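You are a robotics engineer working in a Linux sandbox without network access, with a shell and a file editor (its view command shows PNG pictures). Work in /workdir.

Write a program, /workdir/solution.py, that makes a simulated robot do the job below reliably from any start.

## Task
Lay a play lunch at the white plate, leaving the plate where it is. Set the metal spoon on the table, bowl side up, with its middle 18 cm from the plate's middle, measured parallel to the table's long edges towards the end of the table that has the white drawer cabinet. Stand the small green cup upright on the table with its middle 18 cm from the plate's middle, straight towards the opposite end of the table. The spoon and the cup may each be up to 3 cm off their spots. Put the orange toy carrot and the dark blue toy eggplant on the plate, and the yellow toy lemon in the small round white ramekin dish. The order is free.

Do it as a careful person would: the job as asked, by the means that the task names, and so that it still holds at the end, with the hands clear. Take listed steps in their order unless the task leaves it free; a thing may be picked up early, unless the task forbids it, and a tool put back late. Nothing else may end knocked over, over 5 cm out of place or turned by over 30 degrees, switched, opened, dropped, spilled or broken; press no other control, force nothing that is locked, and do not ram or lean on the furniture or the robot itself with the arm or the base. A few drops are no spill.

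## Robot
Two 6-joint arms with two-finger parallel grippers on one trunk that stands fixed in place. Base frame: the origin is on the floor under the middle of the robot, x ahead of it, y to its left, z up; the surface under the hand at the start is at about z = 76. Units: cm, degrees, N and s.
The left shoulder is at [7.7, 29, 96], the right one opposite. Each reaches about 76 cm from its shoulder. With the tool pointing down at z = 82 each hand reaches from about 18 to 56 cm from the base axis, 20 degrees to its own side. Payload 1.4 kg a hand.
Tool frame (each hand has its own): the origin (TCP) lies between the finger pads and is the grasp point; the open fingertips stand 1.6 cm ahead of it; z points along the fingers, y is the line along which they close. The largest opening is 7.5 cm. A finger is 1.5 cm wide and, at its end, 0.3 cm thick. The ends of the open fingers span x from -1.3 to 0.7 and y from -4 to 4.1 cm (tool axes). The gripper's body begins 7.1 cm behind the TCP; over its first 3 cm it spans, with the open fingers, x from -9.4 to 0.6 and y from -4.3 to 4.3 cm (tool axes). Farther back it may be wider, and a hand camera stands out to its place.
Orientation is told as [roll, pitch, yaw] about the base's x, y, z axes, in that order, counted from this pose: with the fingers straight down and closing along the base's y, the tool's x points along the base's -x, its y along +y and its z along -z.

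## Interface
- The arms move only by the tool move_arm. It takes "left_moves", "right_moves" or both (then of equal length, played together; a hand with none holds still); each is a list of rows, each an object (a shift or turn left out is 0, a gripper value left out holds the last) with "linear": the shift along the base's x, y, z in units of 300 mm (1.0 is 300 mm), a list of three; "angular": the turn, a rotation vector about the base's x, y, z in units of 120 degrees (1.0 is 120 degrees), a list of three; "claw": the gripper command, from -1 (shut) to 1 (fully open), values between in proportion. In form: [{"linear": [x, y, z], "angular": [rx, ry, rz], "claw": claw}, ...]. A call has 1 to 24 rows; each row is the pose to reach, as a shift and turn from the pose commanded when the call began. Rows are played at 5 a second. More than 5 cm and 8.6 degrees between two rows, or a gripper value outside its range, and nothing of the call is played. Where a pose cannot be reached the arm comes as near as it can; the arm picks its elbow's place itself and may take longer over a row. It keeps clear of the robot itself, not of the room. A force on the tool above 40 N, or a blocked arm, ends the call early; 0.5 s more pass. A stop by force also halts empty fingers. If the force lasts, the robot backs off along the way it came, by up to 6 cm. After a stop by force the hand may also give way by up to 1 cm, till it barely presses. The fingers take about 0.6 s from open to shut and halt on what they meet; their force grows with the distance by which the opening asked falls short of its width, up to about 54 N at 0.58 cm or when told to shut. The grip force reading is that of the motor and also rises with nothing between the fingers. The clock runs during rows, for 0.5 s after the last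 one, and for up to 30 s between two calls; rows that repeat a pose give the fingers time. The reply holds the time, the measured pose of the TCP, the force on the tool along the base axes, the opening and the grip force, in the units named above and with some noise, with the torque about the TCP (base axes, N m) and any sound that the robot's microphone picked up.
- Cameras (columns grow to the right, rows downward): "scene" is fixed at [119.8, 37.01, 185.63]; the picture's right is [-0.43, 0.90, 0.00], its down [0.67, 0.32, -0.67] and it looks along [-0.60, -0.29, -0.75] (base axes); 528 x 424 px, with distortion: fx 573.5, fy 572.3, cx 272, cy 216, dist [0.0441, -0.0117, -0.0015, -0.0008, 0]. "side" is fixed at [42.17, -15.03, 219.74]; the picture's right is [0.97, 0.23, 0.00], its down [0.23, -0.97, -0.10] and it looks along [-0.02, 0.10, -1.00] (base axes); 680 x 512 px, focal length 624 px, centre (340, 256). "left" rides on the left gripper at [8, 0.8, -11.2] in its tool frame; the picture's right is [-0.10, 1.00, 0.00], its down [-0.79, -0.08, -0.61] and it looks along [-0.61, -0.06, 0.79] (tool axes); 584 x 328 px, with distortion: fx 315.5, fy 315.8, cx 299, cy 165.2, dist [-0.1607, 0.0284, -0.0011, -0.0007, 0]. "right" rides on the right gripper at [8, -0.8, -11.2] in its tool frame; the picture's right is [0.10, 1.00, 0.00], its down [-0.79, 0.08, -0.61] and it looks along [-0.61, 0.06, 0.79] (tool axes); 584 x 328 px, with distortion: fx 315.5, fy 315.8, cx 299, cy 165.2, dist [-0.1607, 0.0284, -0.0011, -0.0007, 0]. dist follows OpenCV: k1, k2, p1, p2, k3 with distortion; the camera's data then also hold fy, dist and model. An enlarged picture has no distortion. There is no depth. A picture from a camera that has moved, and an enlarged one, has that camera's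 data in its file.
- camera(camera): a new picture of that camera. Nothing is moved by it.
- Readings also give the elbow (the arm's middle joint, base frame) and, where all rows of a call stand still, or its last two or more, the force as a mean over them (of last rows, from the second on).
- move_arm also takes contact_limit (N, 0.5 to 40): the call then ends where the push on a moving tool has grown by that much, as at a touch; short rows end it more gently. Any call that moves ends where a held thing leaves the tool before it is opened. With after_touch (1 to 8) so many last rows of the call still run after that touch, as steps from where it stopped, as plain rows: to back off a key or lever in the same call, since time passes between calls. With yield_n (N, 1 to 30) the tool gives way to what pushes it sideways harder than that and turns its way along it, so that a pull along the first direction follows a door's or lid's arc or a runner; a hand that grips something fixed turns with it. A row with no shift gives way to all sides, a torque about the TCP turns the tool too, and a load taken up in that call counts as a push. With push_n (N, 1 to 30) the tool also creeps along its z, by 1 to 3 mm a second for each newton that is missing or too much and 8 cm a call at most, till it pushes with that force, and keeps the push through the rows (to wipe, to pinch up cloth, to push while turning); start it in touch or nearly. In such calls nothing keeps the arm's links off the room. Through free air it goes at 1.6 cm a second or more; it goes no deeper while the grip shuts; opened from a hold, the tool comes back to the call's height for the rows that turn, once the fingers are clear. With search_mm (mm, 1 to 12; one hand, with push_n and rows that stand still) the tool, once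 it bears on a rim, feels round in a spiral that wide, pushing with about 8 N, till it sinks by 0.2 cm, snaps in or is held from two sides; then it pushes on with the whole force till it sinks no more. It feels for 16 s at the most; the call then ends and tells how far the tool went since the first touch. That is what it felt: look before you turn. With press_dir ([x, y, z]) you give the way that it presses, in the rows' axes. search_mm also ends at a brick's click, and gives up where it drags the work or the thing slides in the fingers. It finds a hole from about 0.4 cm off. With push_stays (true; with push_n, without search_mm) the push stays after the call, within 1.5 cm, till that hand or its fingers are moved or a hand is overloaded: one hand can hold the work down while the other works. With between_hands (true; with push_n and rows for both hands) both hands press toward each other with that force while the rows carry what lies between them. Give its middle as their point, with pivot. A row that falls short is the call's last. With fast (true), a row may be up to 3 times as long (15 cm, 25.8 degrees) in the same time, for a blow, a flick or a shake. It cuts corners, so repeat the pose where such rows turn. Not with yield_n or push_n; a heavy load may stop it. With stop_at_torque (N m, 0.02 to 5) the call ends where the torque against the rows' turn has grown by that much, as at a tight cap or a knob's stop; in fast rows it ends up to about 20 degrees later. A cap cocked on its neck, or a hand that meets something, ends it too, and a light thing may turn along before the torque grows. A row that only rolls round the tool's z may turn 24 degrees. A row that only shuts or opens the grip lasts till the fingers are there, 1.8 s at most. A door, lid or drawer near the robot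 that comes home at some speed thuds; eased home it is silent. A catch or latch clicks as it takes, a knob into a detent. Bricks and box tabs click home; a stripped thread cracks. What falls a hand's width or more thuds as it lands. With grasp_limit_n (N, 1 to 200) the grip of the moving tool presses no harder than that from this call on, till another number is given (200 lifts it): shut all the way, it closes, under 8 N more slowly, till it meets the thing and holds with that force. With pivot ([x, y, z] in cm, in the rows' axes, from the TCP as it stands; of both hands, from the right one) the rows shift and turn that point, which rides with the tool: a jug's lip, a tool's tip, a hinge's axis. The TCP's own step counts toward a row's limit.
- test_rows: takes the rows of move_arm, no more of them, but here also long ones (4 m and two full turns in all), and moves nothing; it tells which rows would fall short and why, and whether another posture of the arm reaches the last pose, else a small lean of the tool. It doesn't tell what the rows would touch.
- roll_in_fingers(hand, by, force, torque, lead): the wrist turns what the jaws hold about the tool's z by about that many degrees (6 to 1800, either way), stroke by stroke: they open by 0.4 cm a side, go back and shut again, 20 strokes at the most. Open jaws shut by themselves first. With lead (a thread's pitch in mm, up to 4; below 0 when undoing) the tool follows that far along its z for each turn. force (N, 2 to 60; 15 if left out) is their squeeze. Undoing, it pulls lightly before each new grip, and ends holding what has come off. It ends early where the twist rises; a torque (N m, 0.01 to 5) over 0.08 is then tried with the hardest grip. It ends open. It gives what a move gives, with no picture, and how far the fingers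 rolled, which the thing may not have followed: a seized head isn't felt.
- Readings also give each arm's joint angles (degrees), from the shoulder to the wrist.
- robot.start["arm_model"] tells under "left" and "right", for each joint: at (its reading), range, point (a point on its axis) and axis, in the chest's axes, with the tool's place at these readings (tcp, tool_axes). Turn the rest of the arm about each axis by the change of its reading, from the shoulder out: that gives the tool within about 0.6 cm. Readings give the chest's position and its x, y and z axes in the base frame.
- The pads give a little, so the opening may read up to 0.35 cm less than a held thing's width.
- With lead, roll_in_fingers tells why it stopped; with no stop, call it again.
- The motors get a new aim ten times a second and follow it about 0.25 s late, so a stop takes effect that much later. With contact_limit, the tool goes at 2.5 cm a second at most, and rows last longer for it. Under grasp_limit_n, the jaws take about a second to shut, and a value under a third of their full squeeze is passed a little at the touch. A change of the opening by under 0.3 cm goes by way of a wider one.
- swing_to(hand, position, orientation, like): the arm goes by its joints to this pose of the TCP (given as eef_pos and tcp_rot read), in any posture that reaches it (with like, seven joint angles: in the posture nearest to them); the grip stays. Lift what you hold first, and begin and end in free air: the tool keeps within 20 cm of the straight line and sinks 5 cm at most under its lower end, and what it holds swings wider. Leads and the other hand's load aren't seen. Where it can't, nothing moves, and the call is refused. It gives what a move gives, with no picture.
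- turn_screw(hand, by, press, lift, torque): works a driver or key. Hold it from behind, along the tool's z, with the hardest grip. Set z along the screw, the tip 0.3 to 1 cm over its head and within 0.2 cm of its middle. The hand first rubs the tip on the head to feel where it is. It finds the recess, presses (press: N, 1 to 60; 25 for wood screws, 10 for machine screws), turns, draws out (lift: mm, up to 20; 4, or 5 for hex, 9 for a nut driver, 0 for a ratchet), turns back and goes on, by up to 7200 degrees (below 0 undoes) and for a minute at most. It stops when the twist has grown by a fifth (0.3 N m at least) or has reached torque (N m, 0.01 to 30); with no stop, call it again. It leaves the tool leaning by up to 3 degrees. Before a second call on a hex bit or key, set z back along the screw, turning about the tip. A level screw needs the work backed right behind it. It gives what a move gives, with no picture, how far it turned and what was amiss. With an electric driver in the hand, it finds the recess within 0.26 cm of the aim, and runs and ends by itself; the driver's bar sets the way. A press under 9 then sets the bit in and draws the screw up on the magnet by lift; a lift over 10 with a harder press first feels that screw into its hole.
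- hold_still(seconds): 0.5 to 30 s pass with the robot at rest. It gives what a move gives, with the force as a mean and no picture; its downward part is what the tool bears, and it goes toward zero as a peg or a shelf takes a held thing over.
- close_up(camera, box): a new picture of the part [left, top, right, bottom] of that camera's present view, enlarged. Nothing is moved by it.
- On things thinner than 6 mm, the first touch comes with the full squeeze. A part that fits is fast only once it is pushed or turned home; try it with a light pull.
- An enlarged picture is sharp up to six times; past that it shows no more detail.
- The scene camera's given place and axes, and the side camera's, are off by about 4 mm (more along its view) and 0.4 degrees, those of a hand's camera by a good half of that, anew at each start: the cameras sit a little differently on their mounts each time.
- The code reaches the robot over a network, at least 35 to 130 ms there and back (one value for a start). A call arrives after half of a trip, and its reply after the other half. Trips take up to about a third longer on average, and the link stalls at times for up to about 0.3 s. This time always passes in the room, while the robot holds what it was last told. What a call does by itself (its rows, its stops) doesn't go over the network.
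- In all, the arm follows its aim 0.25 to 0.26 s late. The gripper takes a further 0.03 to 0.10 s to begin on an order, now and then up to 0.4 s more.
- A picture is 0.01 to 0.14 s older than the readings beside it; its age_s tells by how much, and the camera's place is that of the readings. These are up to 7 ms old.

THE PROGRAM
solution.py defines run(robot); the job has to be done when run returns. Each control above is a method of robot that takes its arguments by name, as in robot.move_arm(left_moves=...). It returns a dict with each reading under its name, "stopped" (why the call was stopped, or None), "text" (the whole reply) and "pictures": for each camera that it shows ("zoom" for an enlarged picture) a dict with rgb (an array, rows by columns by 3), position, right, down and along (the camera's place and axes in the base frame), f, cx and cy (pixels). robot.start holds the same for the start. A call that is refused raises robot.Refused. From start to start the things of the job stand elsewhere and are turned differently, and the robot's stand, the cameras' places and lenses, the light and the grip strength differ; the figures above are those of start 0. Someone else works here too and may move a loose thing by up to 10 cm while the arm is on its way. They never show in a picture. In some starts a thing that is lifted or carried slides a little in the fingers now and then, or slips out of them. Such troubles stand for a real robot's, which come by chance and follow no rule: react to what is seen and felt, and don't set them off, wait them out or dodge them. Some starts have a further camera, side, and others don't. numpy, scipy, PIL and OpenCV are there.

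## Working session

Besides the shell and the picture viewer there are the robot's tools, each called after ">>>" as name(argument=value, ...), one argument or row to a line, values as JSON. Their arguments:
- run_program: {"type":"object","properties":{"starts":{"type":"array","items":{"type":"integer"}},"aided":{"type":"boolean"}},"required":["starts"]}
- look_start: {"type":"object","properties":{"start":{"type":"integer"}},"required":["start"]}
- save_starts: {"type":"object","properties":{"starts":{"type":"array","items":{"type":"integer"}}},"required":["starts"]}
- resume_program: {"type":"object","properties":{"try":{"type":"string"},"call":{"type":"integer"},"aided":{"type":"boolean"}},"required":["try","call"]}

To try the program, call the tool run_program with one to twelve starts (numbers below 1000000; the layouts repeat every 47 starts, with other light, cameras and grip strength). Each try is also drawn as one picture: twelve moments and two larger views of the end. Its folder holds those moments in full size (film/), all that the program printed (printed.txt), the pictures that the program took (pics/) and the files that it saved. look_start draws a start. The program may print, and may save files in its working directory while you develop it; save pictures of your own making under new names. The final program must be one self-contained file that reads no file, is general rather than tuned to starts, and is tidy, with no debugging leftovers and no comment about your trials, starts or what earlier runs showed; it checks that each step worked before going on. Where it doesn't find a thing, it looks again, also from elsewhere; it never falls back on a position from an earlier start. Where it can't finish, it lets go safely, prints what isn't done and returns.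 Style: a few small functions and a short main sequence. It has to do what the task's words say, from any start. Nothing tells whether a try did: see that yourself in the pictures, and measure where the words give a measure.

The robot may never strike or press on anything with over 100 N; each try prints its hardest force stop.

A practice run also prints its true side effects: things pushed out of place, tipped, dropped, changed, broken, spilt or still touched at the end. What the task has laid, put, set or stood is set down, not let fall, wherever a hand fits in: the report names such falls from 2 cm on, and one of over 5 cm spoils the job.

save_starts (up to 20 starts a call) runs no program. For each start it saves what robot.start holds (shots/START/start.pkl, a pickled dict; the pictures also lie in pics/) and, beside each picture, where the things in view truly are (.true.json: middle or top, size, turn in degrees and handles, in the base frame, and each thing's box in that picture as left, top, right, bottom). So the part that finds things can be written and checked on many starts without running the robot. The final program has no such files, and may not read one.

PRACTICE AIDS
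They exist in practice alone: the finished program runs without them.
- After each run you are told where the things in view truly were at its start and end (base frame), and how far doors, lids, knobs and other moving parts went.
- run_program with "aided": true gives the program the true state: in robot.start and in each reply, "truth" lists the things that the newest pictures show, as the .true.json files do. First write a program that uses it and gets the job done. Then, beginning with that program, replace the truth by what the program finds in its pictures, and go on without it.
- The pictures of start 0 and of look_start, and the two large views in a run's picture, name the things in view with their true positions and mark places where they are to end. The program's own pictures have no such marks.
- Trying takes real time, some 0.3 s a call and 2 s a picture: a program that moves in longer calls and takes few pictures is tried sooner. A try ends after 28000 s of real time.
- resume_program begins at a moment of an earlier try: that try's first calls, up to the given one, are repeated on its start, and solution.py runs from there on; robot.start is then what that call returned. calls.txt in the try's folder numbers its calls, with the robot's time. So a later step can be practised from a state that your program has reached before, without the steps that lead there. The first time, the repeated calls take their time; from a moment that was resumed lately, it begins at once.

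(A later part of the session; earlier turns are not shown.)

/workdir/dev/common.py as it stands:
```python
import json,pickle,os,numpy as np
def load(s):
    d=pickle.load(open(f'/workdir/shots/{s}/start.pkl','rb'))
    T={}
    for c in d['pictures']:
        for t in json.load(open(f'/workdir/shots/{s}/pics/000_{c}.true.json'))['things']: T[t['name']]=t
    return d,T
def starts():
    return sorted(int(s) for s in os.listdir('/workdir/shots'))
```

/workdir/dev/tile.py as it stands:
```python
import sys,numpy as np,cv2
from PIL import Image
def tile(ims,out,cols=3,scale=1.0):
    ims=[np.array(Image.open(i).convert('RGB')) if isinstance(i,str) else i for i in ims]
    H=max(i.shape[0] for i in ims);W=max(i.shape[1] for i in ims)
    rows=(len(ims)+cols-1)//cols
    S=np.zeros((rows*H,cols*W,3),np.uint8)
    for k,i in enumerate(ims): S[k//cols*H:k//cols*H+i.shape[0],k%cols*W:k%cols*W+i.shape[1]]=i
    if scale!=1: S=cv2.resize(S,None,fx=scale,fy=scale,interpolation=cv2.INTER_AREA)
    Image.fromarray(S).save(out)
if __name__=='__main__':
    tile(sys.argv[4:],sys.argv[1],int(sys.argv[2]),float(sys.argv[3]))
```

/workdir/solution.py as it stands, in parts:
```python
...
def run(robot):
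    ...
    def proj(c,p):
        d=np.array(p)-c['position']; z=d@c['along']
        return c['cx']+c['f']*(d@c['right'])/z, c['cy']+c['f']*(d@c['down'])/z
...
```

View /workdir/dev/t.png

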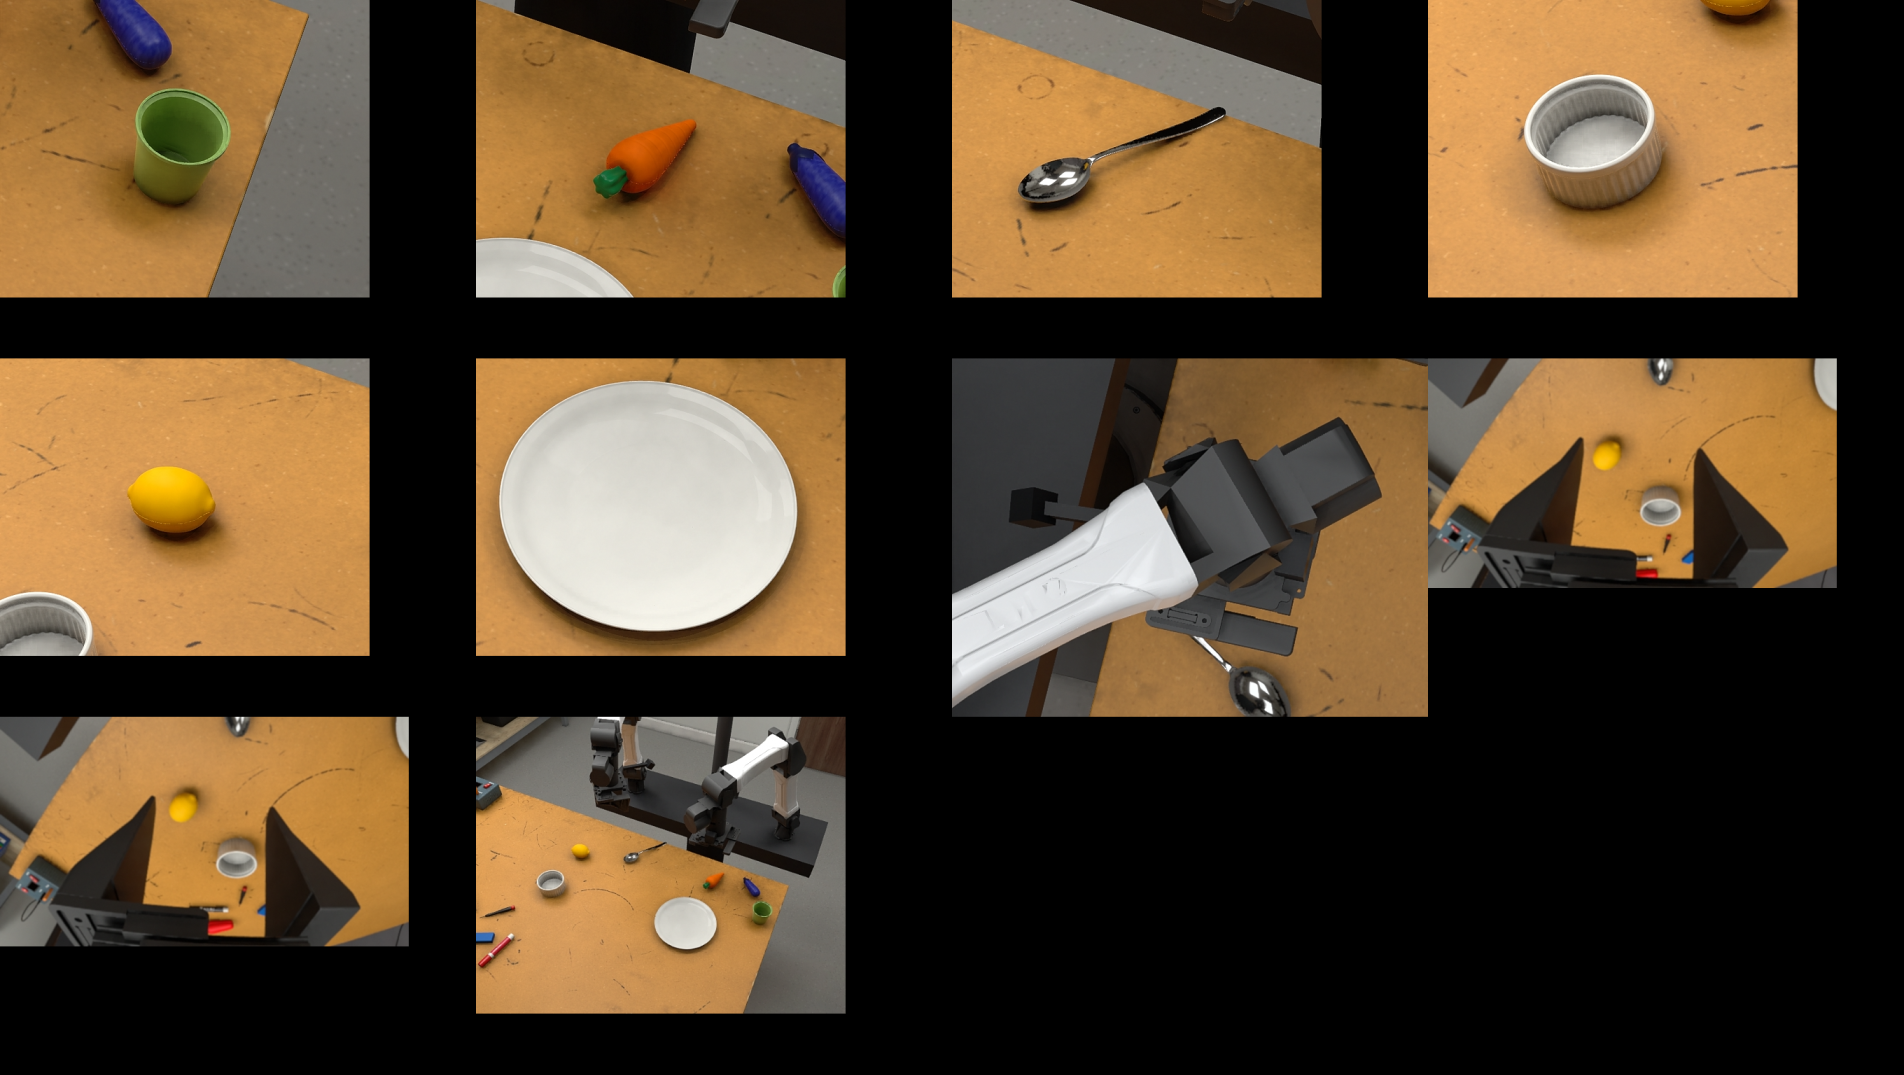

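```bash
cd /workdir/dev; cat > kin.py <<'E'
import numpy as np
from scipy.spatial.transform import Rotation as Rot
DOWN=np.diag([-1.,1.,-1.])
def rot(rpy): return Rot.from_euler('xyz',rpy,degrees=True).as_matrix()@DOWN
class Kin:
    def __init__(s,start,side):
        m=start['arm_model'][side]; keep=[0,1,3,4,5,6]
        P=np.array(m['point'])[keep]+start['chest position']; A=np.array(m['axis'])[keep]
        s.P,s.A,s.at=P,A,np.array(m['at'])[keep]
        s.tcp=np.array(m['tcp'])+start['chest position']; s.R=np.array(m['tool_axes']).T
        s.range=np.array(m['range'])[keep]
    def fk(s,q):
        R=np.eye(3);t=np.zeros(3)
        for p,a,d in zip(s.P,s.A,np.radians(np.array(q)-s.at)):
            r=Rot.from_rotvec(a/np.linalg.norm(a)*d).as_matrix()
            t=t+R@(p-r@p);R=R@r
        return R@s.tcp+t,R@s.R
E
python3 - <<'E'
from common import *
from kin import *
np.set_printoptions(precision=3,suppress=True)
for st in [0,3,11,20]:
    d,T=load(st)
    for side in('left','right'):
        k=Kin(d,side)
        p,R=k.fk([0,0,90,90,90,0])
        print(st,side,d['chest position'],p,Rot.from_matrix(R@DOWN).as_euler('xyz',degrees=True), k.range[0], np.abs(k.R-rot(d[side+'_tcp_rot'])).max().round(4),np.linalg.norm(k.P[2]-k.P[1]).round(2),np.linalg.norm(k.P[3]-k.P[2]).round(2), ((k.P[4]-k.P[3])@k.R[:,2]).round(2), (k.tcp-k.P[3])@k.R)
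        c=d['pictures'][side]
        print('   cam',(c['position']-d[side+'_eef_pos'])@k.R, c['along']@k.R)
print({tuple(np.round(load(s)[0]['chest position'],1)) for s in starts()})
E
cat > colstat.py <<'E'
from common import *
import cv2
def proj(c,P):
    d=np.asarray(P,float)-c['position']; z=d@c['along']; x=d@c['right']/z; y=d@c['down']/z
    k1,k2,p1,p2,k3=c.get('dist',[0]*5); r=x*x+y*y; g=1+r*(k1+r*(k2+r*k3))
    return np.stack([c['cx']+c['f']*(x*g+2*p1*x*y+p2*(r+2*x*x)),c['cy']+c.get('fy',c['f'])*(y*g+p1*(r+2*y*y)+2*p2*x*y)],-1)
if __name__=='__main__':
  S=np.zeros((900,1800,3),np.uint8)+255
  col={'spoon':(0,0,0),'small play cup':(0,160,0),'toy carrot':(255,60,0),'side plate':(120,120,255),'toy eggplant':(60,0,160),'toy lemon':(220,200,0),'ramekin':(255,0,255)}
  for s in starts():
    d,T=load(s)
    for cn,c in d['pictures'].items():
        im=c['rgb'].astype(float)+4
        hsv=cv2.cvtColor(c['rgb'],cv2.COLOR_RGB2HSV)
        tab=(hsv[...,0]>8)&(hsv[...,0]<26)&(hsv[...,1]>90)&(hsv[...,2]>70)
        L=np.log(im); ref=np.median(L[tab],0); F=L-ref
        if s<8: print(s,cn,np.exp(ref).round())
        def put(px,cl):
            for f in px:
                a,b,g=f[0]-f[1],f[2]-f[1],f[1]
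                cv2.circle(S,(int(500+a*300),int(550-b*200)),0,cl,-1)
                cv2.circle(S,(int(1500+g*200),int(550-b*200)),0,cl,-1)
        px=F[tab]; put(px[np.random.choice(len(px),300)],(170,120,70))
        for t in json.load(open(f'/workdir/shots/{s}/pics/000_{cn}.true.json'))['things']:
            if t['name'] in col and 'box' in t and t['name']!='spoon':
                l,tp,r,b=t['box']; w=(r-l)*.25;h=(b-tp)*.25
                px=F[int(tp+h):int(b-h),int(l+w):int(r-w)].reshape(-1,3)
                if len(px): put(px[np.random.choice(len(px),60)],col[t['name']])
  for a in np.arange(-1.5,1.6,.5): cv2.putText(S,str(a),(int(500+a*300),890),0,.5,(0,0,0)); cv2.putText(S,str(a),(int(1500+a*200),890),0,.5,(0,0,0))
  for b in np.arange(-1.5,2.6,.5): cv2.putText(S,str(b),(0,int(550-b*200)),0,.5,(0,0,0))
  cv2.imwrite('t.png',S[...,::-1])
E
python3 colstat.py
```

```text
0 left [-0.01, 0.01, 96.01] [ 28.083  30.008 104.381] [-0.004  0.008 -0.001] [-148.  173.] 0.0008 26.4 25.22 7.39 [ 4.368  0.059 24.025]
   cam [  7.877   0.749 -11.174] [-0.61  -0.061  0.79 ]
0 right [-0.01, 0.01, 96.01] [ 28.093 -29.99  104.376] [-0.001 -0.006  0.004] [-148.  173.] 0.0008 26.4 25.22 7.4 [ 4.408  0.014 24.039]
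   cam [  7.99   -0.77  -11.133] [-0.61   0.059  0.79 ]
3 left [0.0, -0.0, 96.0] [ 28.093  30.005 104.365] [0.002 0.012 0.004] [-148.  173.] 0.0008 26.4 25.22 7.4 [ 4.382 -0.049 24.033]
   cam [  7.849   0.8   -11.203] [-0.61 -0.06  0.79]
3 right [0.0, -0.0, 96.0] [ 28.096 -29.999 104.367] [-0.004  0.003  0.002] [-148.  173.] 0.0008 26.4 25.23 7.41 [ 4.406  0.008 24.038]
   cam [  7.98   -0.791 -11.118] [-0.61   0.059  0.79 ]
11 left [-0.0, -0.01, 96.0] [ 28.097  29.998 104.378] [ 0.006 -0.001  0.002] [-148.  173.] 0.0007 26.4 25.21 7.4 [ 4.426 -0.021 24.023]
   cam [  7.99    0.851 -11.146] [-0.611 -0.059  0.79 ]
11 right [-0.0, -0.01, 96.0] [ 28.103 -30.014 104.375] [-0.002 -0.003  0.003] [-148.  173.] 0.0007 26.4 25.22 7.4 [ 4.397 -0.049 24.026]
   cam [  7.945  -0.806 -11.087] [-0.61  0.06  0.79]
20 left [-0.0, -0.0, 96.0] [ 28.094  30.004 104.37 ] [0.001 0.002 0.004] [-148.  173.] 0.0004 26.39 25.23 7.4 [ 4.378  0.051 24.035]
   cam [  7.934   0.695 -11.17 ] [-0.61  -0.059  0.79 ]
20 right [-0.0, -0.0, 96.0] [ 28.106 -30.001 104.37 ] [-0.005 -0.    -0.002] [-148.  173.] 0.0004 26.4 25.22 7.4 [ 4.36   0.044 24.031]
   cam [  7.992  -0.77  -11.059] [-0.61  0.06  0.79]
{(np.float64(-0.0), np.float64(0.0), np.float64(96.0))}
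0 scene [208. 150.  86.]
0 right [194. 137.  63.]
0 left [179. 132.  69.]
0 side [187. 134.  69.]
1 scene [186. 137.  79.]
1 right [174. 128.  61.]
1 left [164. 123.  62.]
1 side [174. 127.  69.]
2 scene [201. 138.  71.]
2 right [197. 133.  60.]
2 left [201. 143.  69.]
2 side [225. 152.  82.]
3 scene [208. 148.  72.]
3 right [188. 127.  57.]
3 left [165. 112.  52.]
3 side [206. 139.  62.]
4 scene [178. 127.  69.]
4 right [199. 135.  60.]
4 left [161. 115.  55.]
4 side [194. 145.  82.]
5 scene [197. 141.  77.]
5 right [188. 138.  70.]
5 left [173. 120.  56.]
5 side [179. 125.  66.]
6 scene [177. 127.  71.]
6 right [92. 63. 26.]
6 left [178. 123.  55.]
6 side [201. 141.  67.]
7 scene [173. 126.  67.]
7 right [173. 118.  52.]
7 left [170. 116.  52.]
7 side [168. 122.  65.]
```

View /workdir/dev/t.png

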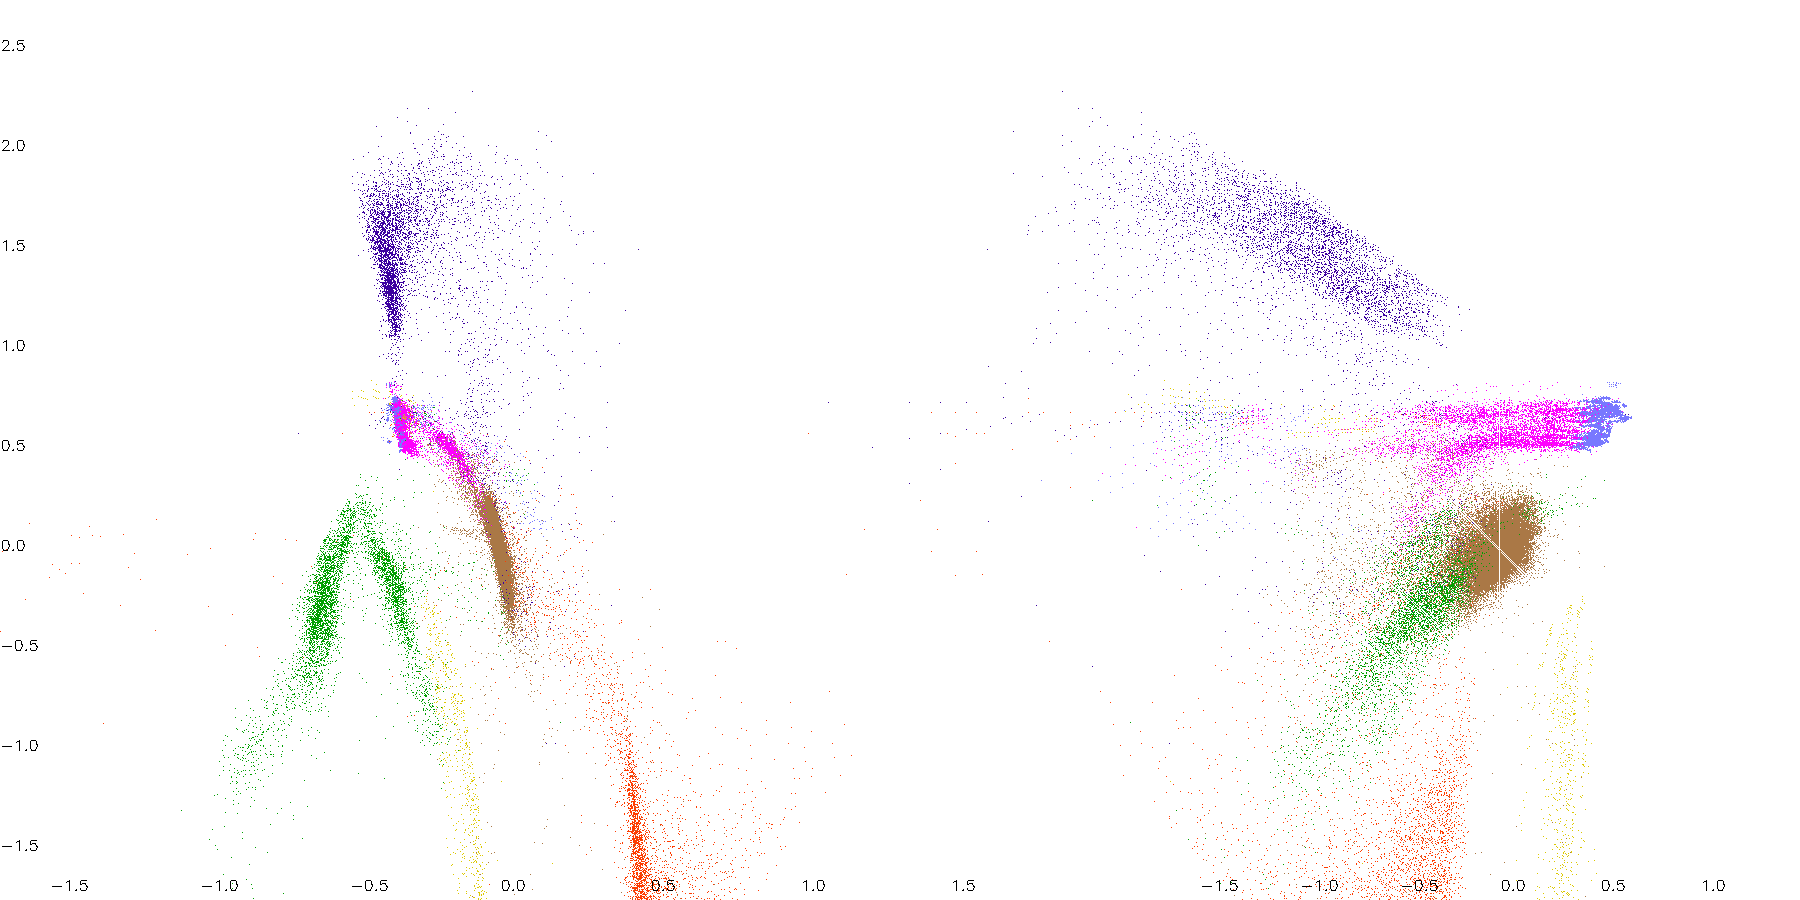

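```bash
cd /workdir/dev; cat > base.py <<'E'
import numpy as np, cv2, pickle
from scipy.spatial.transform import Rotation as Rot
DOWN=np.diag([-1.,1.,-1.])
def rot(rpy): return Rot.from_euler('xyz',rpy,degrees=True).as_matrix()@DOWN
def tool(yaw,tilt=0,lean=0):
    return Rot.from_euler('ZXY',[yaw,lean,-tilt],degrees=True).as_matrix()@DOWN
LO=np.array([-148,-88,2,-88,2,-118.]);HI=np.array([173,118,175,88,178,118.])
def ik(side,p,R):
    sg=1 if side=='left' else -1
    x,z=R[...,0],R[...,2]
    w=p-16.63*z-4.39*x-[6,30*sg,96]
    az=np.arctan2(w[...,1],w[...,0]);c,s=np.cos(az),np.sin(az)
    zr,zs=z[...,0]*c+z[...,1]*s,z[...,1]*c-z[...,0]*s
    ph=np.arctan2(zr,z[...,2])%(2*np.pi)
    x0=np.stack([np.cos(ph)*c,np.cos(ph)*s,-np.sin(ph)],-1)
    roll=np.arctan2((np.cross(z,x0)*x).sum(-1),(x0*x).sum(-1))
    r=np.hypot(w[...,0],w[...,1])-2-7.4*np.sin(ph);h=w[...,2]-7.4*np.cos(ph)
    k=(r*r+h*h-26.4**2-25.22**2)/(2*26.4*25.22)
    e=np.arccos(np.clip(k,-1,1))
    sh=np.arctan2(r,h)-np.arctan2(25.22*np.sin(e),26.4+25.22*np.cos(e))
    e=e+np.radians(13.76)
    q=np.degrees(np.stack([-sg*az,sh,e,ph-sh-e,np.pi/2+sg*np.arcsin(np.clip(zs,-1,1)),-sg*roll],-1))
    return q,np.hypot(r,h)
def ok(side,p,R,m=2):
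    q,d=ik(side,np.array(p,float),R)
    return ((q>LO+m)&(q<HI-m)).all(-1)&(d<51.4)
class Hand:
    def __init__(s,robot,side):
        s.robot,s.side=robot,side; s.read(robot.start); s.cp,s.cR=s.p.copy(),s.R.copy()
    def read(s,r):
        s.r=r; s.p=np.array(r[s.side+'_eef_pos']); s.R=rot(r[s.side+'_tcp_rot']); s.q=np.array(r[s.side+'_joint angles'])[[0,1,3,4,5,6]]
        s.f=np.array(r[s.side+'_ft_force']); s.w=r[s.side+'_grip_width']
    def go(s,p,R=None,claw=None,step=4,hold=0,**kw):
        p=np.array(p,float); R=s.cR if R is None else R
        rv=Rot.from_matrix(R@s.cR.T).as_rotvec()
        n=int(max(1,np.ceil(np.linalg.norm(p-s.cp)/step),np.ceil(np.degrees(np.linalg.norm(rv))/8)))
        poses=[(s.cp+(p-s.cp)*k/n,Rot.from_rotvec(rv*k/n).as_matrix()@s.cR) for k in range(1,n+1)]+[(p,R)]*hold
        for i in range(0,len(poses),24):
            rows=[dict(linear=list((a-s.cp)/30),angular=list(Rot.from_matrix(b@s.cR.T).as_rotvec(degrees=True)/120),**({} if claw is None else {'claw':claw})) for a,b in poses[i:i+24]]
            r=s.robot.move_arm(**{s.side+'_moves':rows},**kw); s.read(r)
            s.cp,s.cR=poses[i:i+24][-1]
            if r['stopped'] or 'out of reach' in r['text']:
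                print('STOP',r['stopped'],[l for l in r['text'].split('\n') if 'reach' in l or 'stop' in l or 'touch' in l]); s.cp,s.cR=s.p.copy(),s.R.copy(); return False
        return True
E
cat > exp1.py <<'E'
def run(robot):
    L,Rr=Hand(robot,'left'),Hand(robot,'right')
    log=[]
    park={'left':([25,52,100],tool(40,10)),'right':([25,-52,100],tool(-40,10))}
    for h in (L,Rr): h.go(*park[h.side])
    pics=[robot.camera(camera=c)['pictures'][c] for c in ('scene','side')]
    truth=robot.start['truth']
    c=pics[1]
    for x in (33,60):
      for y in (-45,-15,15):
        d=np.array([x,y,76])-c['position']; z=d@c['along']; u,v=c['cx']+c['f']*(d@c['right'])/z, c['cy']+c['f']*(d@c['down'])/z
        u=np.clip(u,110,570);v=np.clip(v,95,417)
        pics.append(robot.close_up(camera='side',box=[int(u-110),int(v-95),int(u+110),int(v+95)])['pictures']['zoom'])
    rng=np.random.default_rng(1)
    for h in (L,Rr):
        sg=1 if h.side=='left' else -1
        n=0
        while n<22:
            p=np.array([rng.uniform(28,70),rng.uniform(-12,25) if sg>0 else rng.uniform(-45,8),rng.uniform(88,96)])
            R=tool(rng.uniform(-110,110),rng.uniform(-5,25),rng.choice([0,0,rng.uniform(-30,30)]))
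            rv=Rot.from_matrix(R@h.cR.T).as_rotvec()
            if not all(ok(h.side,h.cp+(p-h.cp)*t,Rot.from_rotvec(rv*t).as_matrix()@h.cR) for t in np.linspace(0.05,1,20)): continue
            n+=1
            h.go(p,R,hold=1)
            r=robot.camera(camera=h.side)
            log.append(dict(side=h.side,cp=p,cR=R,p=h.p,R=h.R,q=h.q,f=h.f,pic=r['pictures'][h.side]))
            print(h.side,p.round(1),(h.p-p).round(2),Rot.from_matrix(h.R@R.T).as_rotvec(degrees=True).round(1),(h.q-ik(h.side,p,R)[0]).round(1),h.f)
        h.go([35,30*sg,96],tool(0,5)); h.go(*park[h.side])
    pickle.dump((pics,log,truth),open('log.pkl','wb'))
E
python3 - <<'E'
from common import *
from base import *
for s in (0,3,11):
    d,T=load(s)
    for side in('left','right'): print(ik(side,np.array(d[side+'_eef_pos']),rot(d[side+'_tcp_rot']))[0].round(1),d[side+'_joint angles'])
print(tool(0,30).round(2))
print(ok('left',[25,52,100],tool(40,10)))
E
cat base.py exp1.py > ../solution.py
```

```text
[30.6 14.4 88.5 76.1 89.4 30.5] [30.6, 14.4, 0.0, 88.5, 76.1, 89.5, 30.5]
[42.3 12.9 90.7 75.9 90.1 42.2] [42.3, 12.9, 0.0, 90.7, 75.9, 90.1, 42.1]
[-19.9  -5.  102.   83.1  90.4 -19.7] [-19.9, -5.0, 0.0, 101.9, 83.1, 90.5, -19.6]
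[-8.6  7.  98.1 75.  90.1 -8.3] [-8.6, 7.1, 0.0, 98.1, 75.1, 90.1, -8.3]
[54.4 38.2 53.6 87.5 90.3 54.2] [54.4, 38.1, 0.0, 53.7, 87.5, 90.3, 54.2]
[ -1.9  -0.6 105.8  74.3  89.7  -2.5] [-2.0, -0.6, 0.0, 105.8, 74.3, 89.6, -2.6]
[[-0.87  0.    0.5 ]
 [ 0.    1.    0.  ]
 [-0.5   0.   -0.87]]
True
```

>>> run_program(
  starts=[0,6,13],
  aided=true,
)

```text
start 0: the program ran to its end; ended at 145 s after 102 calls; force stops 0; side effects: none; picture: runs/004_start0/film.png
truly, at the start (base frame, cm): spoon middle [27.5, -14.7, 76.9], turned -30.0 degrees; work table top [80.0, -25.0, 76.0], turned -90.0 degrees; small play cup middle [38.2, 32.8, 79.0], turned 3.0 degrees; toy carrot middle [30.0, 13.8, 78.0], turned -17.0 degrees; side plate middle [50.9, 11.9, 77.0], turned -90.0 degrees; toy eggplant middle [27.1, 26.2, 77.6], turned 48.0 degrees; toy lemon middle [39.6, -35.5, 78.5], turned -78.0 degrees; ramekin middle [57.1, -35.5, 78.3], turned 142.0 degrees
truly, at the end (base frame, cm): spoon middle [27.5, -14.7, 76.9], turned -30.0 degrees; work table top [80.0, -25.0, 76.0], turned -90.0 degrees; small play cup middle [38.2, 32.8, 79.0], turned 3.0 degrees; toy carrot middle [30.0, 13.8, 78.0], turned -17.0 degrees; side plate middle [50.9, 11.9, 77.0], turned -90.0 degrees; toy eggplant middle [27.1, 26.2, 77.6], turned 48.0 degrees; toy lemon middle [39.6, -35.5, 78.5], turned -78.0 degrees; ramekin middle [57.1, -35.5, 78.3], turned 142.0 degrees; recorder power switch middle [27.9, -87.9, 82.4], turned to -11.0 degrees (shut -11.0, open 11.0); memory stick middle [33.9, -87.9, 83.9], turned -90.0 degrees
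truly, parts that move: recorder power switch turns from -11 (shut) to 11 (open) degrees: -11 at the start, -11 to -11 on the way, -11 at the end
4 0.6 0. ] [-0.   0.8 -0.5  0.4  0.   0.1] [ 4.5 -1.7  0.6]
right [ 48.  -11.1  91.1] [0.07 0.01 0.42] [ 0.1 -0.5 -0.3] [-0.  -0.4 -0.1  0.1  0.2  0.4] [-6.5 -3.6 -1. ]
right [39.7 -7.3 89.7] [ 0.03 -0.03 -0.38] [-0.2  0.5  0.1] [-0.1  0.7 -0.3 -0.  -0.2 -0.2] [1.6 0.6 0.1]
right [ 34.6 -30.4  91.4] [ 0.01 -0.12 -0.13] [-0.1  0.5 -0.2] [-0.1  0.5 -0.2  0.2  0.1 -0. ] [ 1.4  1.4 -1.2]
right [ 52.1 -38.   93.7] [0.5  0.27 0.05] [-0.5 -1.5 -0.2] [ 0.5 -1.1  1.9 -2.3  0.3  0.6] [-12.1   1.7  -4.8]
right [ 37.3 -36.2  95.3] [ 0.17  0.02 -0.23] [0.3 0.2 0. ] [-0.1  0.5 -0.2 -0.2 -0.3 -0.2] [ 1.9 -0.2  0.3]
right [40.1  6.  90.1] [ 0.16 -0.08  0.46] [ 0.6 -0.5 -0.6] [-0.2 -0.8  0.4 -0.4  0.1  0.3] [-3.8 -4.8 -1.9]
right [ 45.6 -31.   88.2] [-0.05  0.05  0.12] [ 0.  -0.3  0.4] [ 0.  -0.4  0.5 -0.4 -0.1 -0.4] [-4.3 -0.3 -0.7]
right [ 41.1 -16.8  90.9] [ 0.01 -0.27  0.15] [ 0.1 -0.3 -0.4] [-0.4 -0.6  0.6 -0.3 -0.1  0.1] [-3.8 -2.5 -1.3]
right [ 29.1 -36.1  94. ] [0.22 0.1  0.01] [ 0.2 -0.   0.5] [ 0.2  0.5 -0.4 -0.  -0.1 -0.2] [ 1.1 -0.7  0.9]
right [ 49.  -23.1  93.5] [-0.06  0.07  0.27] [ 0.4 -0.6 -0.3] [-0.  -0.9  0.7 -0.5 -0.2  0.3] [-10.1  -1.9  -3.2]
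right [ 33.5 -27.7  95.6] [ 0.14  0.09 -0.1 ] [-0.2  0.3  0. ] [ 0.3  0.6 -0.4  0.   0.2  0.4] [ 1.1 -0.5  0.1]
right [ 50.  -16.2  92. ] [ 0.05 -0.02  0.36] [ 0.4 -0.6  0.3] [-0.2 -0.7  0.4 -0.5 -0.3 -0.4] [-2.1 -1.5 -0.2]
right [ 44.1 -18.3  95.4] [-0.03  0.07 -0.03] [ 0.1  0.1 -0.3] [ 0.1  0.   0.   0.1 -0.1  0.4] [2.5 1.1 1.3]
right [ 43.1 -16.3  90.9] [-0.01 -0.1   0.22] [-0.2 -0.7 -0.2] [ 0.  -0.7  0.6 -0.5  0.3  0.2] [-3.4 -0.1 -0.8]
right [ 48.9 -35.4  94.6] [-0.06  0.25  0.24] [-0.  -0.4  0.4] [ 0.3 -0.7  0.4 -0.2 -0.1 -0.1] [-5.  -0.3 -1.7]
right [ 34.8 -26.6  88.7] [ 0.08 -0.11 -0.16] [-0.2  0.7 -0.3] [-0.2  1.  -0.8  0.5  0.2  0. ] [ 4.3 -0.2  0.2]
right [ 32.3 -17.2  94.8] [ 0.07 -0.07  0.  ] [-0.3 -0.5  0.1] [ 0.1 -0.2  0.1 -0.3  0.5 -0. ] [ 0.2 -1.   0.8]
right [ 53.2 -16.9  91.6] [-0.18  0.01  0.47] [-0.1 -0.1 -0. ] [ 0.1 -0.7  0.   0.5  0.   0. ] [-3.2 -0.5 -0.8]
right [ 48.9 -39.8  92.1] [ 0.08 -0.13  0.26] [-0.6 -0.4 -0.3] [ 0.1 -0.5  0.2 -0.5  0.5  0.4] [-4.4  1.5 -1.3]
right [ 52.3 -25.3  88.9] [-0.15  0.13  0.19] [ 0.3 -0.5  0.2] [ 0.1 -0.9  1.  -0.6 -0.2  0. ] [-7.9 -0.8 -1.4]
right [34.8 -1.4 94.2] [-0.    0.04 -0.3 ] [-0.2 -0.   0.2] [ 0.1  0.2  0.3 -0.4  0.1 -0.1] [-2.2 -1.  -1.9]
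right [40.1 -6.8 89.1] [-0.31 -0.02  0.32] [-0.2  0.1 -0.2] [ 0.2 -0.5  0.2  0.6  0.2  0.4] [-4.4 -2.5 -1.2]

start 6: the program ran to its end; ended at 144 s after 102 calls; force stops 0; side effects: none; picture: runs/004_start6/film.png
truly, at the start (base frame, cm): spoon middle [47.9, -6.0, 76.9], turned -30.0 degrees; work table top [85.0, -20.0, 76.0], turned -90.0 degrees; small play cup middle [43.6, 35.5, 79.0], turned 138.0 degrees; toy carrot middle [27.6, 12.1, 78.0], turned -82.0 degrees; side plate middle [60.2, 13.4, 77.0], turned -90.0 degrees; toy eggplant middle [37.5, 12.9, 77.6], turned 77.0 degrees; toy lemon middle [31.3, -35.6, 78.5], turned 167.0 degrees; ramekin middle [49.0, -21.2, 78.3], turned 106.0 degrees; recorder power switch middle [32.9, -82.9, 82.4], turned to -11.0 degrees (shut -11.0, open 11.0); memory stick middle [38.9, -82.9, 83.9], turned -90.0 degrees
truly, at the end (base frame, cm): spoon middle [47.9, -6.0, 76.9], turned -30.0 degrees; work table top [85.0, -20.0, 76.0], turned -90.0 degrees; small play cup middle [43.6, 35.5, 79.0], turned 138.0 degrees; toy carrot middle [27.6, 12.1, 78.0], turned -82.0 degrees; side plate middle [60.2, 13.4, 77.0], turned -90.0 degrees; toy eggplant middle [37.5, 12.9, 77.6], turned 77.0 degrees; toy lemon middle [31.3, -35.6, 78.5], turned 167.0 degrees; ramekin middle [49.0, -21.2, 78.3], turned 106.0 degrees; recorder power switch middle [32.9, -82.9, 82.4], turned to -11.0 degrees (shut -11.0, open 11.0); memory stick middle [38.9, -82.9, 83.9], turned -90.0 degrees; recorder cable plug middle [38.4, -88.9, 83.9], turned -90.0 degrees; camera recorder middle [35.5, -89.5, 79.1], turned -90.0 degrees
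truly, parts that move: recorder power switch turns from -11 (shut) to 11 (open) degrees: -11 at the start, -11 to -11 on the way, -11 at the end
.1  0.4 -0.1] [-0.3  0.5 -0.1  0.1 -0.2 -0.3] [ 4.5 -1.4 -0.3]
right [ 48.  -11.1  91.1] [-0.13 -0.32  0.3 ] [-0.1 -0.2 -0.6] [-0.2 -1.   1.  -0.2  0.3  0.5] [-4.2 -2.7 -1.5]
right [39.7 -7.3 89.7] [ 0.19 -0.   -0.34] [ 0.1  0.3 -0.1] [-0.2  0.8 -0.4 -0.2 -0.3 -0.2] [6.6 3.1 0.6]
right [ 34.6 -30.4  91.4] [-0.02  0.09  0.01] [-0.1  0.1 -0.1] [ 0.3  0.1 -0.   0.1  0.3  0.4] [ 3.6 -0.1  0.7]
right [ 52.1 -38.   93.7] [-0.4   0.08 -0.21] [ 0.1  1.4 -0.1] [ 0.   1.  -1.3  1.8  0.1  0.1] [1.  0.5 0.4]
right [ 37.3 -36.2  95.3] [ 0.31 -0.03 -0.31] [ 0.3 -0.2 -0.1] [-0.2  0.5 -0.  -0.7 -0.3 -0.2] [ 4.6 -1.6  0.7]
right [40.1  6.  90.1] [ 0.18 -0.35  0.26] [ 0.1 -0.3 -0.8] [-0.5 -0.7  0.5 -0.2  0.2  0.2] [-4.7 -4.8 -1. ]
right [ 45.6 -31.   88.2] [-0.09  0.27  0.17] [ 0.1 -0.3  0.5] [ 0.3 -0.4  0.3 -0.1 -0.2 -0.1] [ 0.5 -0.2 -0.4]
right [ 41.1 -16.8  90.9] [ 0.01 -0.31  0.13] [-0.3 -0.5 -0.3] [-0.3 -0.5  0.6 -0.3  0.4 -0. ] [-2.  -1.5 -0.3]
right [ 29.1 -36.1  94. ] [0.17 0.07 0.04] [ 0.1 -0.2  0.4] [ 0.1  0.3 -0.3 -0.1 -0.2 -0.2] [ 5.6 -0.9  2.3]
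right [ 49.  -23.1  93.5] [-0.33 -0.06  0.4 ] [ 0.5 -0.3 -0.4] [-0.2 -1.3  1.1 -0.1 -0.4  0.3] [-6.1 -1.9 -1.5]
right [ 33.5 -27.7  95.6] [ 0.22  0.08 -0.06] [-0.1  0.2 -0. ] [ 0.2  0.6 -0.5  0.   0.1  0.3] [ 1.5 -0.1  0.7]
right [ 50.  -16.2  92. ] [-0.12 -0.18  0.36] [ 0.4 -0.6  0.3] [-0.3 -1.4  1.5 -0.9 -0.3 -0.5] [-5.2 -3.1 -1.7]
right [ 44.1 -18.3  95.4] [ 0.09  0.01 -0.12] [ 0.5  0.1 -0.3] [-0.3  0.1  0.1 -0.3 -0.5 -0. ] [4.1 0.9 1.2]
right [ 43.1 -16.3  90.9] [-0.06 -0.2   0.17] [-0.4 -0.2 -0.1] [-0.1 -0.4  0.2  0.1  0.3  0.1] [1.4 0.4 0.1]
right [ 48.9 -35.4  94.6] [-0.14  0.22  0.09] [ 0.3 -0.4  0.7] [ 0.1 -0.8  1.1 -0.6 -0.6 -0.5] [-7.   2.2 -1.8]
right [ 34.8 -26.6  88.7] [ 0.12 -0.21 -0.1 ] [-0.3  0.5 -0.4] [-0.3  0.8 -0.7  0.4  0.2  0. ] [2.8 0.3 0.3]
right [ 32.3 -17.2  94.8] [-0.   -0.31  0.06] [-0.1 -0.5  0. ] [-0.4 -0.6  0.5 -0.3  0.3 -0.4] [-2.8 -0.9 -1. ]
right [ 53.2 -16.9  91.6] [-0.29  0.05  0.39] [-0.2 -0.  -0.3] [ 0.3 -0.7  0.2  0.6  0.3  0.3] [-11.9  -2.6  -2.4]
right [ 48.9 -39.8  92.1] [-0.   -0.12  0.31] [-0.5 -0.5 -0.4] [ 0.  -0.8  0.5 -0.6  0.5  0.5] [-4.6  1.8 -1.2]
right [ 52.3 -25.3  88.9] [-0.08  0.04  0.19] [ 0.6 -0.2  0.3] [-0.2 -0.5  0.4 -0.1 -0.7 -0.2] [-4.4 -2.1 -0.3]
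right [34.8 -1.4 94.2] [-0.1  -0.21 -0.21] [-0.3  0.   0.4] [-0.1 -0.3  0.9 -0.4  0.2 -0.4] [-5.1 -5.3 -2.8]
right [40.1 -6.8 89.1] [-0.11 -0.    0.2 ] [-0.2 -0.  -0.1] [ 0.1 -0.2 -0.1  0.4  0.3  0.3] [-3.6 -2.  -0.4]

start 13: the program ran to its end; ended at 152 s after 102 calls; force stops 0; side effects: none; picture: runs/004_start13/film.png
truly, at the start (base frame, cm): spoon middle [44.5, -16.4, 76.9], turned -30.0 degrees; work table top [85.0, -20.0, 76.0], turned -90.0 degrees; small play cup middle [50.8, 37.6, 79.0], turned -163.0 degrees; toy carrot middle [33.5, 2.0, 78.0], turned -85.0 degrees; side plate middle [60.1, 13.9, 77.0], turned -90.0 degrees; toy eggplant middle [34.0, 26.8, 77.6], turned 89.0 degrees; toy lemon middle [28.5, -32.2, 78.5], turned -106.0 degrees; ramekin middle [44.8, -37.3, 78.3], turned -167.0 degrees
truly, at the end (base frame, cm): spoon middle [44.5, -16.4, 76.9], turned -30.0 degrees; work table top [85.0, -20.0, 76.0], turned -90.0 degrees; small play cup middle [50.8, 37.6, 79.0], turned -163.0 degrees; toy carrot middle [33.5, 2.0, 78.0], turned -85.0 degrees; side plate middle [60.1, 13.9, 77.0], turned -90.0 degrees; toy eggplant middle [34.0, 26.8, 77.6], turned 89.0 degrees; toy lemon middle [28.5, -32.2, 78.5], turned -106.0 degrees; ramekin middle [44.8, -37.3, 78.3], turned -167.0 degrees; recorder power switch middle [32.9, -82.9, 82.4], turned to -11.0 degrees (shut -11.0, open 11.0); memory stick middle [38.9, -82.9, 83.9], turned -90.0 degrees; recorder cable plug middle [38.4, -88.9, 83.9], turned -90.0 degrees; camera recorder middle [35.5, -89.5, 79.1], turned -90.0 degrees
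truly, parts that move: recorder power switch turns from -11 (shut) to 11 (open) degrees: -11 at the start, -11 to -11 on the way, -11 at the end
  -0.32] [ 0.2  0.9 -0.2] [-0.   1.  -0.7  0.6 -0.3 -0.1] [ 3.  -1.  -0.5]
right [ 48.  -11.1  91.1] [ 0.07 -0.44  0.39] [ 0.3 -0.5 -0.3] [-0.5 -1.2  1.2 -0.5 -0.  -0.2] [-7.  -3.5 -2.2]
right [39.7 -7.3 89.7] [ 0.19 -0.01 -0.49] [-0.   0.6  0.2] [-0.3  1.1 -0.5 -0.1 -0.4 -0.5] [ 4.6  3.1 -0.2]
right [ 34.6 -30.4  91.4] [ 0.28 -0.23 -0.17] [-0.1  0.4  0. ] [-0.3  1.  -0.6 -0.1  0.  -0.4] [ 3.3 -0.4  0.4]
right [ 52.1 -38.   93.7] [1.02 0.21 0.8 ] [-0.6 -3.1 -0.1] [ 0.5 -0.9 -0.3 -2.   0.3  0.6] [-14.9   3.   -5.2]
right [ 37.3 -36.2  95.3] [ 0.23  0.04 -0.29] [0.3 0.3 0.1] [-0.1  0.9 -0.4 -0.1 -0.2 -0.1] [ 2.2 -1.   1.1]
right [40.1  6.  90.1] [ 0.12 -0.37  0.22] [-0.  -0.5 -0.5] [-0.3 -0.9  0.9 -0.4  0.4  0.1] [-3.8 -4.7 -1.5]
right [ 45.6 -31.   88.2] [0.19 0.12 0.02] [ 0.4 -0.1  0.5] [ 0.   0.3 -0.5  0.  -0.4 -0.4] [-4.1  0.4 -0.5]
right [ 41.1 -16.8  90.9] [-0.07 -0.14  0.26] [-0.2 -0.3 -0.4] [-0.1 -0.5  0.2  0.2  0.2  0.3] [0.8 0.6 0. ]
right [ 29.1 -36.1  94. ] [ 0.26 -0.08 -0.12] [-0.   0.2  0.5] [ 0.1  0.9 -0.5 -0.2  0.1 -0.3] [ 0.8  1.5 -1.4]
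right [ 49.  -23.1  93.5] [-0.06 -0.06  0.2 ] [ 0.3 -0.2 -0.4] [-0.2 -0.5  0.3 -0.1 -0.2  0.2] [-3.5 -0.3 -0.6]
right [ 33.5 -27.7  95.6] [ 0.28  0.09 -0.17] [0.  0.  0.1] [ 0.1  0.6 -0.4 -0.4 -0.1  0.1] [3.8 0.5 0.6]
right [ 50.  -16.2  92. ] [ 0.   -0.14  0.31] [ 0.4 -0.6  0.3] [-0.3 -1.   0.9 -0.7 -0.2 -0.5] [-2.3 -1.2  0. ]
right [ 44.1 -18.3  95.4] [ 0.16 -0.05 -0.32] [ 0.3  0.6 -0.2] [-0.3  0.8 -0.6  0.2 -0.4 -0.1] [ 0.5 -0.5 -0.8]
right [ 43.1 -16.3  90.9] [-0.09 -0.06  0.18] [-0.4 -0.3 -0.3] [ 0.1 -0.6  0.4 -0.2  0.5  0.4] [-6.2 -1.3 -1.6]
right [ 48.9 -35.4  94.6] [0.06 0.14 0.15] [-0.1 -0.3  0.5] [ 0.2 -0.3  0.  -0.1 -0.1 -0.3] [-5.3  0.4 -2.1]
right [ 34.8 -26.6  88.7] [ 0.18 -0.04  0.04] [-0.3  0.5 -0.5] [-0.1  0.8 -1.   0.7  0.3  0.4] [ 1.2 -0.6 -1.1]
right [ 32.3 -17.2  94.8] [ 0.05 -0.28  0.09] [-0.2 -0.3 -0.1] [-0.4 -0.3  0.1  0.   0.3 -0.3] [-3.7 -2.1 -0.9]
right [ 53.2 -16.9  91.6] [-0.2   0.09  0.4 ] [-0.2 -0.1 -0.1] [ 0.3 -0.6  0.1  0.4  0.2  0.2] [-2.4 -0.5  0.7]
right [ 48.9 -39.8  92.1] [0.2  0.08 0.6 ] [-0.6 -0.4 -0.2] [ 0.4 -0.4 -0.8  0.3  0.5  0.6] [-5.3  1.8 -0.1]
right [ 52.3 -25.3  88.9] [0.06 0.16 0.36] [ 0.  -0.5  0.1] [ 0.2 -0.4 -0.1  0.1 -0.   0. ] [-6.4 -1.3 -1.3]
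right [34.8 -1.4 94.2] [ 0.26 -0.02 -0.42] [-0.3  0.4  0.1] [-0.3  1.  -0.5  0.  -0.  -0.4] [3.1 3.2 0.5]
right [40.1 -6.8 89.1] [-0.16  0.02  0.37] [-0.3  0.1 -0. ] [ 0.1 -0.1 -0.6  1.   0.3  0.2] [-1.8  0.4 -0.4]
```

```bash
cd /workdir/dev; cat > reg.py <<'E'
import pickle,numpy as np,cv2,sys
from colstat import proj
from scipy.spatial.transform import Rotation as Rot
from tile import tile
RES=0.15;X0,Y0,NX,NY=15,-70,520,760
gx,gy=np.meshgrid(X0+RES*np.arange(NX),Y0+RES*np.arange(NY));G=np.stack([gx,gy,gx*0+76],-1)
def tabmask(rgb):
    hsv=cv2.cvtColor(rgb,cv2.COLOR_RGB2HSV)
    tab=(hsv[...,0]>8)&(hsv[...,0]<26)&(hsv[...,1]>90)&(hsv[...,2]>70)
    L=np.log(cv2.GaussianBlur(rgb,(0,0),1.0)+4.);F=L-np.median(L[tab],0)
    m=((np.abs(F[...,0]-F[...,1])<0.17)&(np.abs(F[...,2]-F[...,1])<0.6)&(F[...,1]>-1.1)).astype(np.uint8)
    m=cv2.morphologyEx(m,cv2.MORPH_CLOSE,np.ones((5,5),np.uint8))
    return cv2.erode(m,np.ones((7,7),np.uint8))
def ortho(c,gray=None):
    uv=proj(c,G).astype(np.float32)
    d=G-c['position'];z=d@c['along'];bad=(z<1)|(np.linalg.norm(d,axis=-1)>1.6*z)
    uv[bad]=-5
    uv-=0.5
    g=cv2.remap(np.log(c['rgb'][...,:2].mean(-1).astype(np.float32)+4),uv,None,cv2.INTER_LINEAR)
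    m=cv2.remap(tabmask(c['rgb']),uv,None,cv2.INTER_NEAREST).astype(np.float32)
    return g,m
def hp(g,m):
    b=lambda s:cv2.GaussianBlur(g*m,(0,0),s)/(cv2.GaussianBlur(m,(0,0),s)+1e-3)
    return (b(1.0)-b(5))*m
def moved(c,x):
    R=Rot.from_rotvec(x[3:],degrees=True).as_matrix()
    return dict(c,position=c['position']+x[:3],right=R@c['right'],down=R@c['down'],along=R@c['along'])
if __name__=='__main__':
    pics,log,truth=pickle.load(open('../runs/004_start0/log.pkl','rb'))
    A=0;W=0
    for c in pics[2:]:
        g,m=ortho(c);A=A+hp(g,m);W=W+m
    ref=A/np.maximum(W,1)
    v=lambda a:np.repeat(np.clip(128+a*1500,0,255).astype(np.uint8)[...,None],3,2)
    tile([v(ref)]+[v(hp(*ortho(log[k]['pic']))) for k in (0,25)],'t.png',3,1)
    tile([log[k]['pic']['rgb'] for k in range(0,44,4)],'t2.png',4,0.75)
E
python3 reg.py
```

```text
(no output)
```

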